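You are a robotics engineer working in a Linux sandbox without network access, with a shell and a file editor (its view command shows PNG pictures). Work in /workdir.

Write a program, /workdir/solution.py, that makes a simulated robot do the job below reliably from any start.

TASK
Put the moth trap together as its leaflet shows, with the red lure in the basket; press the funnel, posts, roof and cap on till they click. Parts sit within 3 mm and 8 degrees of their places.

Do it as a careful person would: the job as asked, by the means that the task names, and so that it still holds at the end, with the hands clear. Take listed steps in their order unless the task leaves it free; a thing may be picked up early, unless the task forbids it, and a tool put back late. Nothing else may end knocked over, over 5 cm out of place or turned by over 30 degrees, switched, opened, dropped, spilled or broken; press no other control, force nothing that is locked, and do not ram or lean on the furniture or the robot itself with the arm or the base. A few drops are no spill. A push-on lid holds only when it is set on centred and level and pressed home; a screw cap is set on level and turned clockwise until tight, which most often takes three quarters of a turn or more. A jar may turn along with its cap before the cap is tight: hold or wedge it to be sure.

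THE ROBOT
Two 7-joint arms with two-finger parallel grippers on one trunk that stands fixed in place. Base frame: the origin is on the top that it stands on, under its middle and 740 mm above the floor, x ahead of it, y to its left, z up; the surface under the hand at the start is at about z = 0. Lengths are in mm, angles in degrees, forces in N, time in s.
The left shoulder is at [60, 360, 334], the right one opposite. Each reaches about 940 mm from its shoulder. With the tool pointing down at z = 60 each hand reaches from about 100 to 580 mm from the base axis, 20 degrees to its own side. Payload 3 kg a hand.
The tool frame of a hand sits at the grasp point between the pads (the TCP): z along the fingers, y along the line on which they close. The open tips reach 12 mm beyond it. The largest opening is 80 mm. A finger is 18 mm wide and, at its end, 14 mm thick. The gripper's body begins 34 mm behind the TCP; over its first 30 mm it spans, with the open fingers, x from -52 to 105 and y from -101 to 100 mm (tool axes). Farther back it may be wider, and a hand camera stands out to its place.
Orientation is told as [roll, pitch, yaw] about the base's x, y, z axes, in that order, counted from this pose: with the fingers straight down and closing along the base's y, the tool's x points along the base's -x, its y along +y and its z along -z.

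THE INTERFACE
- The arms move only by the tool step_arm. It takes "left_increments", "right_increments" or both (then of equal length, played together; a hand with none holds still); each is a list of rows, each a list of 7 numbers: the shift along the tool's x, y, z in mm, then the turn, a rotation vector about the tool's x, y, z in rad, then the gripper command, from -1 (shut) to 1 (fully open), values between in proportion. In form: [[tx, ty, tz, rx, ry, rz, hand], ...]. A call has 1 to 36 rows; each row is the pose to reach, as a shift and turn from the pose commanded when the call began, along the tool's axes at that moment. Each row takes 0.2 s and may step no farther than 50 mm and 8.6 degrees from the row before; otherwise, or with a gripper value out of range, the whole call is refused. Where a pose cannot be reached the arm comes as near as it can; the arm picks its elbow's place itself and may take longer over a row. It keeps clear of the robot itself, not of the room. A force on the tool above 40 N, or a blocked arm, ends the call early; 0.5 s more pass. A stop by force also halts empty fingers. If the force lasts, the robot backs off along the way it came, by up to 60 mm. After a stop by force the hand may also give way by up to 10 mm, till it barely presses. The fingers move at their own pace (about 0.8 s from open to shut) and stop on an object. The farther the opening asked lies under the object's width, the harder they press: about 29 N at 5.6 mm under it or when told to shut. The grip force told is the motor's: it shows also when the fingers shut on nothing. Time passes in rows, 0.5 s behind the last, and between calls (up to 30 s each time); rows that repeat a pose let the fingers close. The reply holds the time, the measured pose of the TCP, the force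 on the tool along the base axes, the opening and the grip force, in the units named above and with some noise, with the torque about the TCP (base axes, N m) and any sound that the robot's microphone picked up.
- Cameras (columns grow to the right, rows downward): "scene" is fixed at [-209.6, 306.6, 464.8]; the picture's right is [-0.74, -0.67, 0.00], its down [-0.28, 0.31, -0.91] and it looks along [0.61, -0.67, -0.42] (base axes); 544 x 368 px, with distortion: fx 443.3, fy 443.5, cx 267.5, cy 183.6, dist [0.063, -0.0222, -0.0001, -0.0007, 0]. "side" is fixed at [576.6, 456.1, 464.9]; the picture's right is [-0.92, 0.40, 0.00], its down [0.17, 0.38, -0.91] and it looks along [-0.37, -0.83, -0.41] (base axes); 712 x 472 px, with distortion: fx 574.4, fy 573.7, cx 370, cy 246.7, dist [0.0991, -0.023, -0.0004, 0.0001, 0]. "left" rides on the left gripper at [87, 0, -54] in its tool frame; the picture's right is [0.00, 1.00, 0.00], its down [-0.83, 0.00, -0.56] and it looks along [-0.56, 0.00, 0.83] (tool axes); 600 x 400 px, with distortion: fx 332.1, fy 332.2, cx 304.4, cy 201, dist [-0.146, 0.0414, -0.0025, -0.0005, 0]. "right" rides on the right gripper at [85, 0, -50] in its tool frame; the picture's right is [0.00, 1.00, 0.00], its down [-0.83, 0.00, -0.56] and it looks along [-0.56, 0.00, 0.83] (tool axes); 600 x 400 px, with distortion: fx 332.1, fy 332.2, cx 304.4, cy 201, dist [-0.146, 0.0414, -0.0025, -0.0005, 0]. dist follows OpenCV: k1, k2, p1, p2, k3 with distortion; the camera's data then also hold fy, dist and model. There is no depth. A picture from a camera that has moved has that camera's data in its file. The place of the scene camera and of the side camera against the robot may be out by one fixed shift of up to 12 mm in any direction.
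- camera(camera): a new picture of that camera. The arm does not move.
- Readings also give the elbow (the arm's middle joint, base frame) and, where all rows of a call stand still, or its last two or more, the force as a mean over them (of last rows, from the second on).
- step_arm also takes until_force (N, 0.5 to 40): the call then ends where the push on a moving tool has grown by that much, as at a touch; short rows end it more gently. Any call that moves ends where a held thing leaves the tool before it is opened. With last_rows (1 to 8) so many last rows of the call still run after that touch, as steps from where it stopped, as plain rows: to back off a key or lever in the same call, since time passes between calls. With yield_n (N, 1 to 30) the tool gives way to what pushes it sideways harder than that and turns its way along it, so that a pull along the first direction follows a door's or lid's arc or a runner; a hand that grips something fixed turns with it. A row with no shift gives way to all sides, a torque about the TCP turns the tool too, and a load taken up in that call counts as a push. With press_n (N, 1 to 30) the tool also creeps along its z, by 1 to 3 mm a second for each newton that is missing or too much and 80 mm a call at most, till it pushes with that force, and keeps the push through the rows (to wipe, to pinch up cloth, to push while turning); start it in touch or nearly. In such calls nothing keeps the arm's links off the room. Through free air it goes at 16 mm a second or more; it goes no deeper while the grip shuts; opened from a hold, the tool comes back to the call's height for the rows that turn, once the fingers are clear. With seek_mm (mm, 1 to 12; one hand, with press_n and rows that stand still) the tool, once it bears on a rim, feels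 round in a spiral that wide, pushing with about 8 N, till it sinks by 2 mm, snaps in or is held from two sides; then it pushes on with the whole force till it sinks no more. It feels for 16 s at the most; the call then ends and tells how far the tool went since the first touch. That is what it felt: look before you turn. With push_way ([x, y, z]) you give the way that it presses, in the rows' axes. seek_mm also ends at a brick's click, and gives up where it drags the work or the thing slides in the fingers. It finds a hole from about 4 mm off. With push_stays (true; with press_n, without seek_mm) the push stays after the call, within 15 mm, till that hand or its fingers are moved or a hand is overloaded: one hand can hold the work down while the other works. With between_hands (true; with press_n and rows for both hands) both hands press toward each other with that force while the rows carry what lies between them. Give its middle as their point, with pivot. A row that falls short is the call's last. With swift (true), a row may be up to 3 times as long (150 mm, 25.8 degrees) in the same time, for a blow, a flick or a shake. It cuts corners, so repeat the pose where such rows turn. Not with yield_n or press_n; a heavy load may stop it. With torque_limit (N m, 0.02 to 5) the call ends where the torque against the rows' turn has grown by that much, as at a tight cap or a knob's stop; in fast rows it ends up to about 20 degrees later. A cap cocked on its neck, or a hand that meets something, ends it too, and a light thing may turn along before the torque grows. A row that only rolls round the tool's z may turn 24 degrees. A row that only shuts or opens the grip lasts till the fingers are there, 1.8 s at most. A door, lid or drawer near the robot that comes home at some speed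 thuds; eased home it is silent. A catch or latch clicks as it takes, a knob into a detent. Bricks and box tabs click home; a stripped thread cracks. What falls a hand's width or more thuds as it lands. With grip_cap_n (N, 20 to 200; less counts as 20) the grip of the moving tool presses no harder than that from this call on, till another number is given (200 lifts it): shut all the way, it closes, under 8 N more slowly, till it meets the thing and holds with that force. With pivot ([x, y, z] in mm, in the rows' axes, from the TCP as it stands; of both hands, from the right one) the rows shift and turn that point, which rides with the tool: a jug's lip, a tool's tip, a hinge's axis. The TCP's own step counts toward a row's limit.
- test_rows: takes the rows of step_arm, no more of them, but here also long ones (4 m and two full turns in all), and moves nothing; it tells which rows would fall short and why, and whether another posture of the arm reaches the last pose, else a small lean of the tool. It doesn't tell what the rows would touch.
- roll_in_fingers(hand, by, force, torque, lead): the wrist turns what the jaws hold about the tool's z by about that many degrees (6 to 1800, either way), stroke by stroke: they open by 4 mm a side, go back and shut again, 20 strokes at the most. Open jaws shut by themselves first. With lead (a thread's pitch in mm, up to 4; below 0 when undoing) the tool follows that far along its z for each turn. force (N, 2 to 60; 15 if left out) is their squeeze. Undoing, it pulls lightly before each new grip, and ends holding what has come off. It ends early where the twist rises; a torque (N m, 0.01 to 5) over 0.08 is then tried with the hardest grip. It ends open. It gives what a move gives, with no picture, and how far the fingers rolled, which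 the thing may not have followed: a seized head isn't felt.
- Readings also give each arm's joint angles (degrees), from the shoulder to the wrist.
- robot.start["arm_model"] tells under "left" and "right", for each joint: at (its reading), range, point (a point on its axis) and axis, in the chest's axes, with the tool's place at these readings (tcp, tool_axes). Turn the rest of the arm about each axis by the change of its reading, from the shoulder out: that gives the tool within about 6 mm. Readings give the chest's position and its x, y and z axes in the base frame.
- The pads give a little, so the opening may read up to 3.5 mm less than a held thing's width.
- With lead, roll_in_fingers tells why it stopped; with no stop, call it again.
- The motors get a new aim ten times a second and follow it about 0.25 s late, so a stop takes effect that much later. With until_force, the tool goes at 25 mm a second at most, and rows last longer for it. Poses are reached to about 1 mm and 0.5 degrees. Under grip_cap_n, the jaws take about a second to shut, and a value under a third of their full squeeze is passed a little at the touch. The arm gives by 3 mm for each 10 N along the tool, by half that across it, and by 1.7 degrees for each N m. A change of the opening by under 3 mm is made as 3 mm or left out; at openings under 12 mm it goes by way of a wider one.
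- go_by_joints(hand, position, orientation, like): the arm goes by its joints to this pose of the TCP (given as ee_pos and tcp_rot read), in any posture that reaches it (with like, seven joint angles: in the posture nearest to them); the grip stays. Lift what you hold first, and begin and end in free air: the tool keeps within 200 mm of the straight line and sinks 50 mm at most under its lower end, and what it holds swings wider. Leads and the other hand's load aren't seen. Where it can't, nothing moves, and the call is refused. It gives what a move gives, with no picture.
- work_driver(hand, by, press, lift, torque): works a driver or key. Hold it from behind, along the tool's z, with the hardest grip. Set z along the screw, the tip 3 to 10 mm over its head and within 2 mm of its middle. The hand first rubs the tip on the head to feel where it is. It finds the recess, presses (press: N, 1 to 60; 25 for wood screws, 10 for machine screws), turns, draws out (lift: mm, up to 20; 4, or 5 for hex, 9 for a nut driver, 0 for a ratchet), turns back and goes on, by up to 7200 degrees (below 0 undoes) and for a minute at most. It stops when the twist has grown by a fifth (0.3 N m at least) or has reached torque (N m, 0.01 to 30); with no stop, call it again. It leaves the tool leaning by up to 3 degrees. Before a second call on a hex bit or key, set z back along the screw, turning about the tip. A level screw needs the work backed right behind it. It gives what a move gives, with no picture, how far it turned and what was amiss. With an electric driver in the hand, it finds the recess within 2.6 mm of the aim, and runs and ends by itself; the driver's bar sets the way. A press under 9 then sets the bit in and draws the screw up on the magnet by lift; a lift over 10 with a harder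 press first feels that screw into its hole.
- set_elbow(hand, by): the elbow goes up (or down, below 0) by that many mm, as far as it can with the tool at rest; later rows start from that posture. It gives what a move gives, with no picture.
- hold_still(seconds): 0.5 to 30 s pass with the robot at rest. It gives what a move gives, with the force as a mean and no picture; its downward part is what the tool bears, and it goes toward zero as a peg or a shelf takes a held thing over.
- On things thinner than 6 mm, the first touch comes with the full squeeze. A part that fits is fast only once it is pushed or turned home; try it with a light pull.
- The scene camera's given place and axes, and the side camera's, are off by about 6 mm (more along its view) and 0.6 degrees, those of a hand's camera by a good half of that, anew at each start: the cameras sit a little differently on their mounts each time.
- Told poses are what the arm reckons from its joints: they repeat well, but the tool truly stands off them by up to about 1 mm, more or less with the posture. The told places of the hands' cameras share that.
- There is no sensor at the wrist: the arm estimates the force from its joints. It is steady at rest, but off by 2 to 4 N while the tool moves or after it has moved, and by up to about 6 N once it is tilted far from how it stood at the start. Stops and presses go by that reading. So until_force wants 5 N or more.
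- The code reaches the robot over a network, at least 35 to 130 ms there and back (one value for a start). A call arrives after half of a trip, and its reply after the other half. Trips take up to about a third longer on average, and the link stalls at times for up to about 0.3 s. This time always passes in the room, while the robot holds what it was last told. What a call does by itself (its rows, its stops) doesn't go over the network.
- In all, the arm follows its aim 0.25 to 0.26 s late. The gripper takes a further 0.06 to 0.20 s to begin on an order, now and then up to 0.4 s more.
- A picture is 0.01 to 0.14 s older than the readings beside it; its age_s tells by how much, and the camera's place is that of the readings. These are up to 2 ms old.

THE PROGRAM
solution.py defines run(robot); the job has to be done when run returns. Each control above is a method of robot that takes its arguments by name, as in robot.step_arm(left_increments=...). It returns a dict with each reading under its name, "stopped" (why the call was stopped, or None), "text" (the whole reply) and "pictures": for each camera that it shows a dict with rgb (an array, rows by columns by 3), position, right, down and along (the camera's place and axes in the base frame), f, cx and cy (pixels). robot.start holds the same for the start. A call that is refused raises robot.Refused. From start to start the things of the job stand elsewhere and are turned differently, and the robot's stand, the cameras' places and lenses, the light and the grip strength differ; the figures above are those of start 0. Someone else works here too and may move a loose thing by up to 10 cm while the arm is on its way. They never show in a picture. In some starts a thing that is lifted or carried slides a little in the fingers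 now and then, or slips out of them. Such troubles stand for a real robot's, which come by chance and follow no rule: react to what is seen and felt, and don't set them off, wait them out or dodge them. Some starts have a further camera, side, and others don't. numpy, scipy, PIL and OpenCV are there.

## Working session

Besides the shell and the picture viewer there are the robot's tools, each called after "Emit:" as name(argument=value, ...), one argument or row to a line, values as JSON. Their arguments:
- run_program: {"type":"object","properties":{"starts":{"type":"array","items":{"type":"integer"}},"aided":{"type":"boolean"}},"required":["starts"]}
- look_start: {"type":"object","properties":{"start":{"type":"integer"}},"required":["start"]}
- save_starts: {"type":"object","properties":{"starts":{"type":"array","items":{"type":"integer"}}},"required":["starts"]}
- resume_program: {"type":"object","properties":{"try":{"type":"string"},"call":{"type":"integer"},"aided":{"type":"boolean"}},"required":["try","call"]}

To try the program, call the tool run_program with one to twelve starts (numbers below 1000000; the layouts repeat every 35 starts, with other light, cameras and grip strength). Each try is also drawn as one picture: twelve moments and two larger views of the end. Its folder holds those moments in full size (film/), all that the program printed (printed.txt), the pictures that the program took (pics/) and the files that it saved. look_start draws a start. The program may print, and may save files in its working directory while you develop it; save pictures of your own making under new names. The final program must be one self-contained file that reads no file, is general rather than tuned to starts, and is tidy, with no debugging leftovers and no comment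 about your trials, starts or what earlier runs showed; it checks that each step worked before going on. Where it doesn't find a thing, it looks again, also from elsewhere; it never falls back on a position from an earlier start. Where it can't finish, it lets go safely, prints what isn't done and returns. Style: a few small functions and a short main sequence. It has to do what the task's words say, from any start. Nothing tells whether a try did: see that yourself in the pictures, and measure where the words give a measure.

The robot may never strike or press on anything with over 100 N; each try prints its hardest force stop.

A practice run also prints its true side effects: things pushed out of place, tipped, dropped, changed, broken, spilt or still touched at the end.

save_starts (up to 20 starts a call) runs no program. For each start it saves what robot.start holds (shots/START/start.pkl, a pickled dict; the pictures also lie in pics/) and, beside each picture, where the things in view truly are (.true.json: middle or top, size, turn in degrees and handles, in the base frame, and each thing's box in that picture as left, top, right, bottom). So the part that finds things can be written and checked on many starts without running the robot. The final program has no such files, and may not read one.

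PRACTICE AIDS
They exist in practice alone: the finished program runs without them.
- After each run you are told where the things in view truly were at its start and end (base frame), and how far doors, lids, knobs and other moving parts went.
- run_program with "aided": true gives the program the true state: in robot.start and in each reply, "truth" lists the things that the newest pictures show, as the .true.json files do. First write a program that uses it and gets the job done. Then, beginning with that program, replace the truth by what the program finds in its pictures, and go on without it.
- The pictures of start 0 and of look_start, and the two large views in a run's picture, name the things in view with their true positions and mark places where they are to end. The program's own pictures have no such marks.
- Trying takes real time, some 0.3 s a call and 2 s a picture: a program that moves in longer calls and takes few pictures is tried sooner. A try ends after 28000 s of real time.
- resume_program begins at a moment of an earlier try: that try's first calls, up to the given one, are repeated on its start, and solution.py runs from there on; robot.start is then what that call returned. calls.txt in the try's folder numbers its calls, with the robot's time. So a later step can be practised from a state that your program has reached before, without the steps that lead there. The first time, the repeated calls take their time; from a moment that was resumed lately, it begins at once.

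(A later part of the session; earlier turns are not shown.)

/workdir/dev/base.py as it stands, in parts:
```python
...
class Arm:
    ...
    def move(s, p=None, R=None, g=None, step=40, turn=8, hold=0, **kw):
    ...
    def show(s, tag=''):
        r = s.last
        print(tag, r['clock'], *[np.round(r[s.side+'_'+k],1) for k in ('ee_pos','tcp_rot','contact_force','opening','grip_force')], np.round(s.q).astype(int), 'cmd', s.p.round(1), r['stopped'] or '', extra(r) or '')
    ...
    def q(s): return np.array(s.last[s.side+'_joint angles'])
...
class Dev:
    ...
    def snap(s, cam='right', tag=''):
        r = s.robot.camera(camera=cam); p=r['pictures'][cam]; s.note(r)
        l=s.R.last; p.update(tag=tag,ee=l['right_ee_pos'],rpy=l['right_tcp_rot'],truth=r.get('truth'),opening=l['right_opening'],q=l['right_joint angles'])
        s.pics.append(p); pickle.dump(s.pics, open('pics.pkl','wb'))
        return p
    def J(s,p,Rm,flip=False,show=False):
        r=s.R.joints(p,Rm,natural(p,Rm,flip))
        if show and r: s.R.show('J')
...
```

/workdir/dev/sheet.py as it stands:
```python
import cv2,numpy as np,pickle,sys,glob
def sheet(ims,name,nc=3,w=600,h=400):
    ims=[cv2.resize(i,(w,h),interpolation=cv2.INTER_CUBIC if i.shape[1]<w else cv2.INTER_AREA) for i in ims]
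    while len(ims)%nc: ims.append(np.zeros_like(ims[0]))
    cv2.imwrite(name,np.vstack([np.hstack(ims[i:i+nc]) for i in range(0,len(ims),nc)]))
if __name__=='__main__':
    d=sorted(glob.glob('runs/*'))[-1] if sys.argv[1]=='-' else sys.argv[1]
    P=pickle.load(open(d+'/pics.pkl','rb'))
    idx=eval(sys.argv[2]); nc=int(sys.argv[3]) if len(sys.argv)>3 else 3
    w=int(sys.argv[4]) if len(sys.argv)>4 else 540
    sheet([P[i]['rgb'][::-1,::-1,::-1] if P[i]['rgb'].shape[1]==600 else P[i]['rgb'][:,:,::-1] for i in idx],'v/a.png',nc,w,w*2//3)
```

View /workdir/v/a.png

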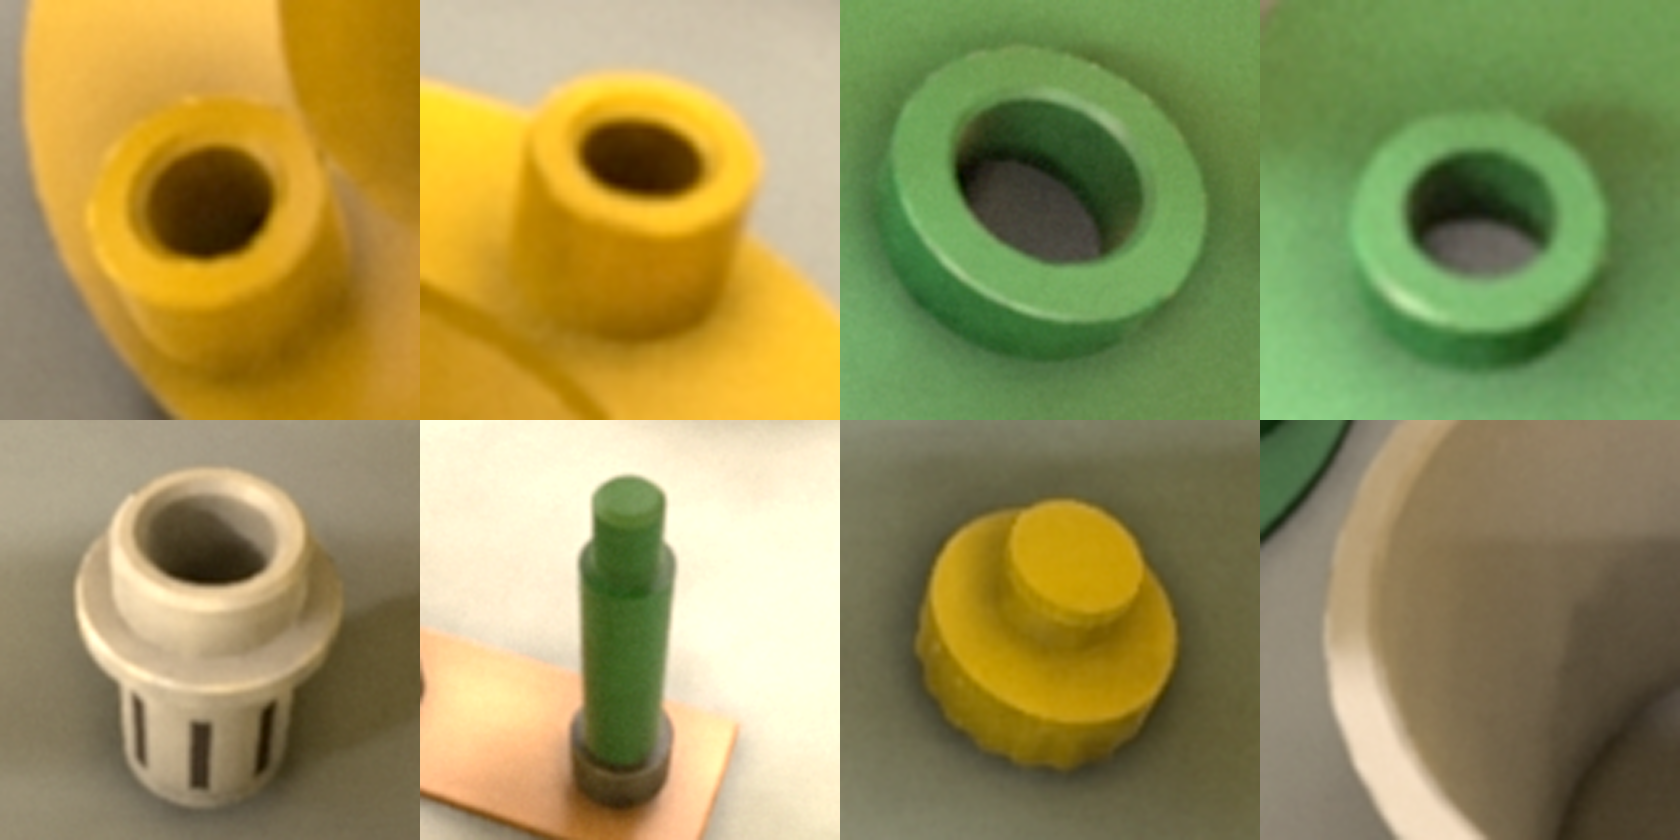

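```bash
cd /workdir; cat > dev/geo.py <<'EOF'
import numpy as np, cv2, pickle, sys
from scipy.spatial.transform import Rotation as Rot
from scipy.optimize import least_squares
from sheet import sheet
np.set_printoptions(suppress=True,precision=2,linewidth=170)
R0=np.diag([-1.,1,-1])
def rot(rpy): return Rot.from_euler('xyz',rpy,degrees=True).as_matrix()@R0
def cam(p,c):
    R=rot(p['rpy']); A=np.array([p['right'],p['down'],p['along']]).T
    return p['position']+R@c[:3], Rot.from_rotvec(R@np.radians(c[3:])).as_matrix()@A
def project(p,C,X):
    c=(X-C[0])@C[1]; x,y=c[...,0]/c[...,2],c[...,1]/c[...,2]; k1,k2,p1,p2,_=p['dist']; r=x*x+y*y; s=1+k1*r+k2*r*r
    return np.stack([p['f']*(x*s+2*p1*x*y+p2*(r+2*x*x))+p['cx'], p['fy']*(y*s+p1*(r+2*y*y)+2*p2*x*y)+p['cy']],-1)
def model(name,g):
    G=type('G',(),g)
    if name=='bucket': return [(0,[(0,0),(G.b_r0,0),(G.b_r1,G.b_z1),(G.b_ro,G.b_z1),(G.b_ro,G.b_zo),(G.b_rt,85),(G.b_ri,G.b_zi),(G.b_rf,G.b_zf),(0,G.b_zf)])]
    if name=='funnel':
        s=[(G.f_sh,G.f_z1),(G.f_so,G.f_z1),(G.f_so,G.f_sz),(G.f_sc,G.f_sz),(G.f_sh,G.f_sz-G.f_sd)]
        return [(0,[(G.f_rb,0),(G.f_rb+3,0),(G.f_ri+3,G.f_z0),(G.f_ro,G.f_z0),(G.f_ro,G.f_z1),(G.f_ri,G.f_z1)]),(G.f_a,s),(-G.f_a,s)]
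    if name=='roof':
        s=[(G.r_sh,G.r_z1),(G.r_so,G.r_z1),(G.r_so,G.r_sz),(G.r_sh,G.r_sz)]
        return [(0,[(G.r_h,0),(G.r_ro,0),(G.r_ro,G.r_z1),(G.r_c,G.r_z1),(G.r_c,G.r_cz),(G.r_hc,G.r_cz)]),(G.r_a,s),(-G.r_a,s)]
    if name=='basket': return [(0,[(0,0),(G.k_b,0),(G.k_b,G.k_z0),(G.k_f,G.k_z0),(G.k_f,G.k_z1),(G.k_n,G.k_z1),(G.k_n,G.k_z),(G.k_h,G.k_z),(G.k_h,4),(0,4)])]
    if name=='lure': return [(0,[(0,0),(G.l_r,0),(G.l_r,G.l_z),(0,G.l_z)])]
    if name=='post': return [(0,[(0,16),(G.p_r,16),(G.p_r,G.p_z1),(G.p_p,G.p_z1),(G.p_p,G.p_z),(0,G.p_z)])]
    if name=='cap': return [(0,[(0,0),(G.c_r,0),(G.c_r,G.c_z1),(G.c_s,G.c_z1),(G.c_s,G.c_z2),(G.c_k,G.c_z2),(G.c_k,G.c_z),(0,G.c_z)])]
g0=dict(b_r0=41,b_r1=49,b_z1=73,b_ro=52.5,b_zo=84,b_rt=50,b_ri=47,b_zi=84,b_rf=38,b_zf=3,
 f_sh=5.3,f_z1=31,f_so=9.5,f_sz=43,f_sc=6.5,f_sd=1.2,f_rb=19,f_ri=34,f_z0=28,f_ro=58,f_a=45,
 r_sh=5.3,r_z1=4,r_so=9,r_sz=10,r_h=12,r_ro=68,r_c=20,r_cz=17,r_hc=12.5,r_a=45,
 k_b=11.5,k_z0=30,k_f=16,k_z1=33,k_n=11.5,k_z=43,k_h=7.5,l_r=6,l_z=32,p_r=7,p_z1=62,p_p=5,p_z=74,c_r=15,c_z1=14,c_s=6,c_z2=22,c_k=8,c_z=25)
def points(m,eye):
    P,T=[],[]
    for ox,prof in m:
        e=eye-[ox,0,0]; az=np.arctan2(e[1],e[0]); d=np.hypot(e[0],e[1])
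        for i,(r,z) in enumerate(prof):
            if r==0: continue
            a=np.linspace(0,2*np.pi,72 if prof[i][0]>25 else 32,endpoint=False)
            P.append(np.c_[ox+r*np.cos(a),r*np.sin(a),z+0*a]); T.append(np.c_[-np.sin(a),np.cos(a),0*a])
            r2,z2=prof[(i+1)%len(prof)]
            if z2-z>4.5 and r2>0:
                t=np.linspace(.15,.85,8); re=r+(r2-r)*(e[2]-z)/(z2-z); da=np.arccos(np.clip(re/d,-1,1))
                for a in (az+da,az-da):
                    rr=r+(r2-r)*t; P.append(np.c_[ox+rr*np.cos(a),rr*np.sin(a),z+(z2-z)*t]); T.append(np.tile([(r2-r)*np.cos(a),(r2-r)*np.sin(a),z2-z],(8,1))/(z2-z))
    return np.concatenate(P),np.concatenate(T)
def visible(m,P,eye):
    d=eye-P; d/=np.linalg.norm(d,axis=1)[:,None]; X=P[:,None]+d[:,None]*np.arange(1,110,.7)[:,None]; hid=np.zeros(len(P),bool)
    for ox,prof in m:
        ras=np.zeros((1000,1000),np.uint8); cv2.fillPoly(ras,[np.round(np.array([(r if r else -5,z) for r,z in prof])*10+[0,10]).astype(np.int32)],1); ras=cv2.erode(ras,np.ones((3,3),np.uint8))
        hid|=ras[np.clip(X[...,2]*10+10.5,0,999).astype(int),np.clip(np.hypot(X[...,0]-ox,X[...,1])*10+.5,0,999).astype(int)].any(1)
    return ~hid
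def Rz(a): return Rot.from_euler('z',a,degrees=True).as_matrix()
def run(obs,poses,g,free,ncal,ws=(9,6,4,3,2,2,1.5,1.5)):
    cal=np.zeros((ncal,6)); pk=list(poses)
    def unpack(x): return x[:6*ncal].reshape(-1,6),dict(zip(pk,x[6*ncal:6*ncal+4*len(pk)].reshape(-1,4))),{**g,**dict(zip(free,x[6*ncal+4*len(pk):]))}
    x=np.r_[cal.ravel(),np.ravel([poses[k] for k in pk]),[g[k] for k in free]]; x0=x.copy()
    def geom(x,p,ci,key):
        cal,ps,gg=unpack(x); C=cam(p,cal[ci]); q=ps[key]; R=Rz(q[3]); m=model(key.split('.')[0],gg); eye=(C[0]-q[:3])@R
        P,T=points(m,eye); return m,eye,P,project(p,C,P@R.T+q[:3]),lambda:project(p,C,(P+.1*T)@R.T+q[:3])
    for it,w in enumerate(ws):
        M=[]
        for p,ci,key in obs:
            m,eye,P,u,f=geom(x,p,ci,key); t=f()-u; n=np.c_[t[:,1],-t[:,0]]; n/=np.linalg.norm(n,axis=1)[:,None]+1e-9
            ok=visible(m,P,eye)&(u[:,0]>5)&(u[:,0]<595)&(u[:,1]>5)&(u[:,1]<395)&~((u[:,1]>272)&(np.abs(u[:,0]-300)>105))
            im=cv2.GaussianBlur(np.log(p['rgb'].astype(np.float32)+12),(0,0),.8); s=np.arange(-w-1,w+1.01,.25)
            S=(u[:,None]+n[:,None]*s[:,None]).astype(np.float32); v=cv2.remap(im,S[...,0],S[...,1],cv2.INTER_CUBIC)
            G=np.linalg.norm(v[:,4:]-v[:,:-4],axis=2); ss=s[2:-2]; pkk=(G[:,1:-1]>=G[:,:-2])&(G[:,1:-1]>G[:,2:]); sc=G[:,1:-1]*pkk*np.exp(-.5*(ss[1:-1]/w)**2*2)
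            j=sc.argmax(1); st=sc.max(1); ok&=st>.03
            M.append((ok,u+n*ss[1:-1][j][:,None],n,np.sqrt(np.minimum(st/.15,1))))
        sig=np.r_[np.tile([3,3,3,.4,.4,.4],ncal),np.tile([5,5,.3,5],len(pk)),np.full(len(free),2.0 if it>1 else .01)]
        def res(x): return np.concatenate([(((geom(x,*o)[3]-e)*n).sum(1)*wt)[ok] for o,(ok,e,n,wt) in zip(obs,M)]+[(x-x0)/sig])
        r=least_squares(res,x,loss='cauchy',f_scale=max(.5,w/4),max_nfev=4); x=r.x
    print('median res',np.median(np.abs(r.fun))); cal,ps,gg=unpack(x); print(cal); print(ps); print({k:round(float(gg[k]),2) for k in free})
    ims=[]
    for o in obs:
        m,eye,P,u,f=geom(x,*o); u=u[visible(m,P,eye)]; c=(u.min(0)+u.max(0))/2; h=(u.max(0)-u.min(0)).max()*.56; k=210/h
        im=cv2.warpAffine(o[0]['rgb'][:,:,::-1],np.array([[-k,0,210+k*c[0]],[0,-k,210+k*c[1]]]),(420,420),flags=cv2.INTER_CUBIC); im=np.clip(255*(im/im.max())**.7,0,255).astype(np.uint8)
        for a in (210-k*(u-c)).round().astype(int): cv2.circle(im,tuple(a),1,(255,0,0),-1)
        ims.append(im)
    return ims
if __name__=='__main__':
    A=pickle.load(open('runs/006_start4/pics.pkl','rb'))
    obs=[(A[i],0,'bucket') for i in range(4)]+[(A[i],0,'funnel') for i in range(4,8)]+[(A[i],0,'roof') for i in range(8,12)]+[(A[i],0,'lure') for i in range(12,15)]+[(A[i],0,'basket') for i in range(15,18)]+[(A[i],0,'post.1') for i in (18,19,20,21,22)]
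    poses={'bucket':[317,-159,0,0],'funnel':[251,41,0,-157],'roof':[407,-47,0,[t['yaw'] for t in A[9]['truth'] if t['name']=='trap roof'][0]],'lure':[438,-266,0,0],'basket':[454,-420,0,0],'post.1':[340,-250,0,0]}
    ims=run(obs,poses,g0,[k for k in g0 if k[0]!='c'],1)
    sheet([ims[i] for i in (0,1,4,5,9,13,15,20)],'v/a.png',4,420,420)
EOF
time python3 dev/geo.py
```

```text
Traceback (most recent call last):
  File "/workdir/dev/geo.py", line 84, in <module>
    ims=run(obs,poses,g0,[k for k in g0 if k[0]!='c'],1)
  File "/workdir/dev/geo.py", line 71, in run
    r=least_squares(res,x,loss='cauchy',f_scale=max(.5,w/4),max_nfev=4); x=r.x
  File "/workdir/dev/geo.py", line 70, in res
    def res(x): return np.concatenate([(((geom(x,*o)[3]-e)*n).sum(1)*wt)[ok] for o,(ok,e,n,wt) in zip(obs,M)]+[(x-x0)/sig])
                                          ~~~~~~~~~~~~~^~
ValueError: operands could not be broadcast together with shapes (736,2) (720,2) 

real	0m7.482s
user	0m7.686s
sys	0m0.224s
```

View /workdir/v/a.png

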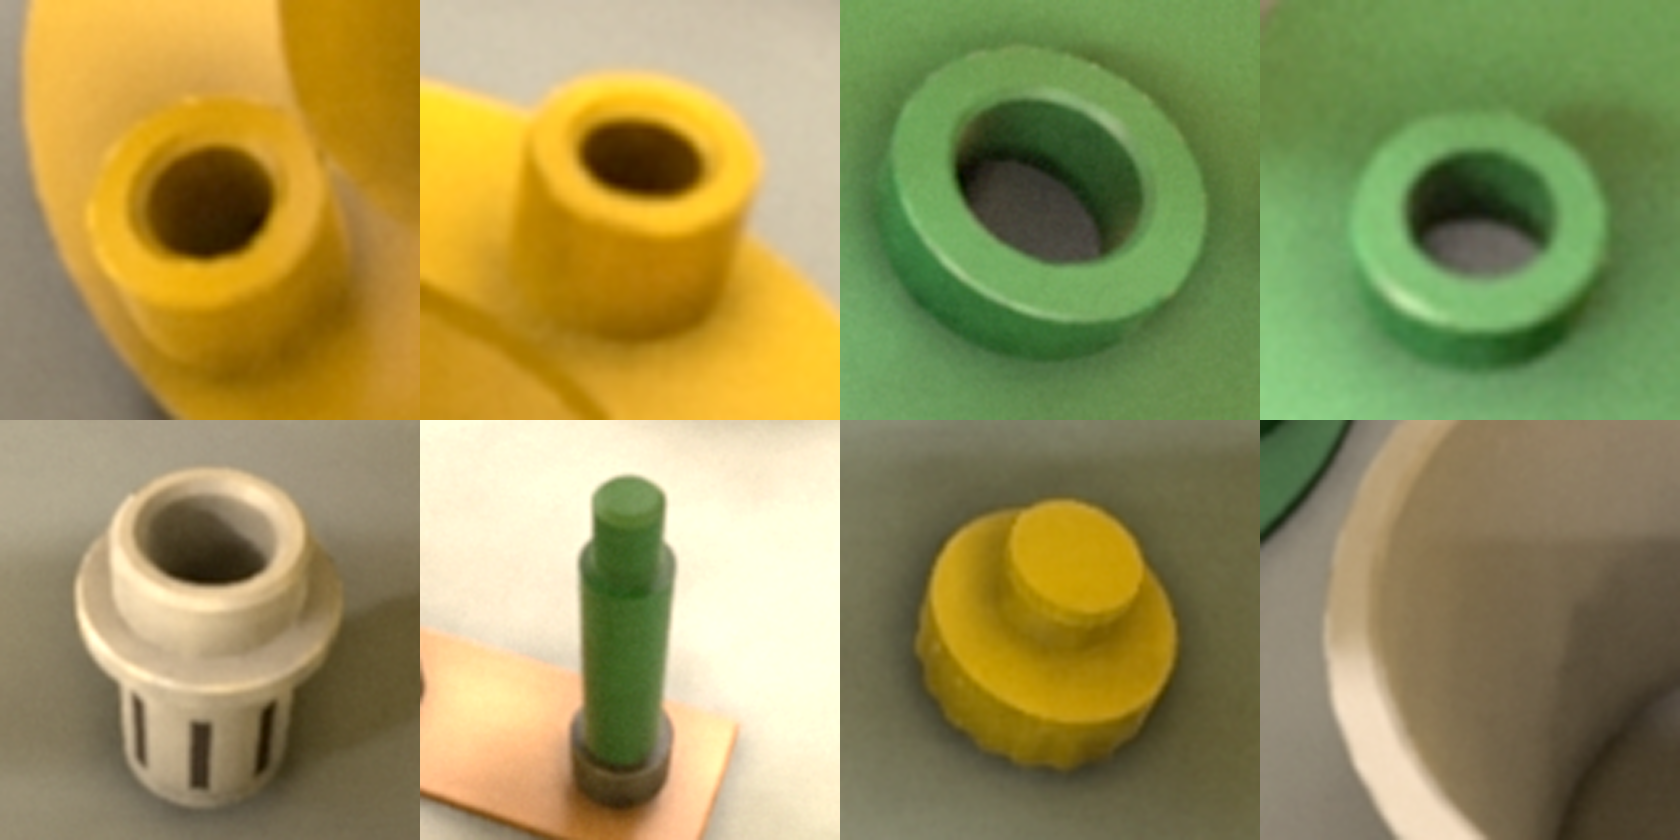

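```bash
cd /workdir; python3 - <<'EOF'
s=open('dev/geo.py').read()
s=s.replace("def points(m,eye):\n    P,T=[],[]\n    for ox,prof in m:","def points(m,eye,m0):\n    P,T=[],[]\n    for (ox,prof),(_,pr0) in zip(m,m0):")
s=s.replace("if z2-z>4.5 and r2>0:","if pr0[(i+1)%len(prof)][1]-pr0[i][1]>4.5 and r2>0:").replace("72 if prof[i][0]>25","72 if pr0[i][0]>25")
s=s.replace("points(m,eye); return","points(m,eye,model(key.split('.')[0],g)); return")
open('dev/geo.py','w').write(s)
EOF
rm v/a.png; time python3 dev/geo.py
```

```text
Traceback (most recent call last):
  File "/workdir/dev/geo.py", line 84, in <module>
    ims=run(obs,poses,g0,[k for k in g0 if k[0]!='c'],1)
  File "/workdir/dev/geo.py", line 71, in run
    r=least_squares(res,x,loss='cauchy',f_scale=max(.5,w/4),max_nfev=4); x=r.x
  File "/workdir/dev/geo.py", line 70, in res
    def res(x): return np.concatenate([(((geom(x,*o)[3]-e)*n).sum(1)*wt)[ok] for o,(ok,e,n,wt) in zip(obs,M)]+[(x-x0)/sig])
                                          ~~~~~~~~~~~~~^~
ValueError: operands could not be broadcast together with shapes (520,2) (536,2) 

real	0m14.461s
user	0m15.659s
sys	0m0.154s
```

View /workdir/v/a.png

```text
The path /workdir/v/a.png does not exist. Please provide a valid path.
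```

```bash
cd /workdir; python3 - <<'EOF'
s=open('dev/geo.py').read()
s=s.replace(">4.5 and r2>0:",">4.5 and pr0[(i+1)%len(prof)][0]>0:")
s=s.replace("        r=least_squares(res,x,loss='cauchy',f_scale=max(.5,w/4),max_nfev=4); x=r.x\n","""        f=res(x); J=np.stack([(res(x+1e-3*e)-f)/1e-3 for e in np.eye(len(x))],1); dx=0*x
        for _ in range(6):
            wt=1/(1+((f+J@dx)/max(.5,w/4))**2); wt[-len(x):]=1; dx=-np.linalg.solve(J.T@(J*wt[:,None]),J.T@(wt*f))
        x=x+dx
""").replace("np.abs(r.fun)","np.abs(f)").replace("ws=(9,6,4,3,2,2,1.5,1.5)","ws=(9,7,6,5,4,3,3,2,2,2,1.5,1.5)")
open('dev/geo.py','w').write(s)
EOF
time python3 dev/geo.py 2>&1 | tail -8
```

```text
median res 0.24999999774905637
[[ 2.88  2.76 -0.37  0.   -0.12 -0.01]]
{'bucket': array([ 316.57, -158.62,   -0.38,    0.  ]), 'funnel': array([ 250.03,   40.69,   -0.03, -156.83]), 'roof': array([406.6 , -47.31,  -0.01, -97.34]), 'lure': array([ 437.93, -265.62,    0.57,    0.  ]), 'basket': array([ 456.03, -420.19,   -0.09,    0.  ]), 'post.1': array([ 339.69, -249.7 ,   -0.05,   -0.  ])}
{'b_r0': 42.17, 'b_r1': 50.87, 'b_z1': 75.3, 'b_ro': 52.58, 'b_zo': 84.95, 'b_rt': 52.55, 'b_ri': 46.69, 'b_zi': 84.17, 'b_rf': 39.55, 'b_zf': 3.95, 'f_sh': 5.0, 'f_z1': 29.7, 'f_so': 9.38, 'f_sz': 41.8, 'f_sc': 4.98, 'f_sd': 0.14, 'f_rb': 19.05, 'f_ri': 33.82, 'f_z0': 25.68, 'f_ro': 58.17, 'f_a': 46.15, 'r_sh': 5.16, 'r_z1': 3.92, 'r_so': 8.79, 'r_sz': 10.79, 'r_h': 12.38, 'r_ro': 68.01, 'r_c': 19.99, 'r_cz': 15.91, 'r_hc': 11.94, 'r_a': 46.09, 'k_b': 11.18, 'k_z0': 29.99, 'k_f': 16.71, 'k_z1': 30.39, 'k_n': 11.75, 'k_z': 39.38, 'k_h': 8.19, 'l_r': 5.78, 'l_z': 30.01, 'p_r': 6.72, 'p_z1': 60.57, 'p_p': 4.78, 'p_z': 72.48}
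real	0m14.835s
user	0m16.131s
sys	0m0.151s
```

View /workdir/v/a.png

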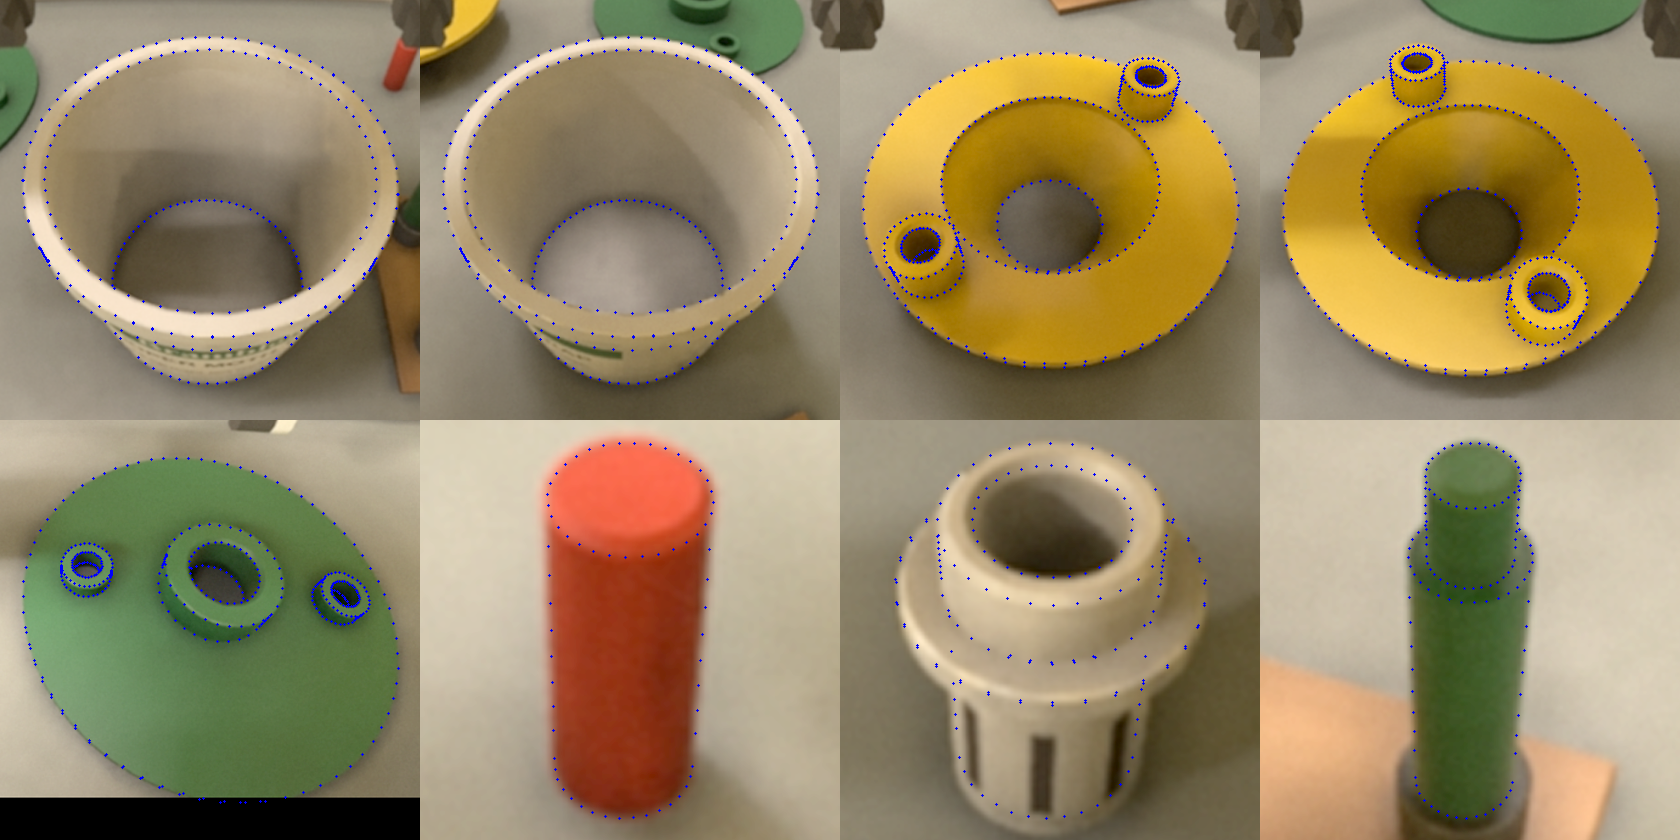

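```bash
cd /workdir; cat dev/base.py dev/kin.py > solution.py; cat >> solution.py <<'EOF'
def run(robot):
    D=Dev(robot); J=D.J; snap=D.snap
    D.L.move(D.L.p+[0,0,450-D.L.p[2]]); D.L.move([400,380,480], rot())
    for p,pitch,yaw in [((400,-400,380),40,0),((330,-300,340),50,0),((430,-220,380),25,0),((340,-100,380),42,20),((420,0,380),28,20),((260,80,380),40,55)]:
        J(p,rot(0,pitch,yaw)); snap()
    D.R.show()
EOF
```

```text
(no output)
```

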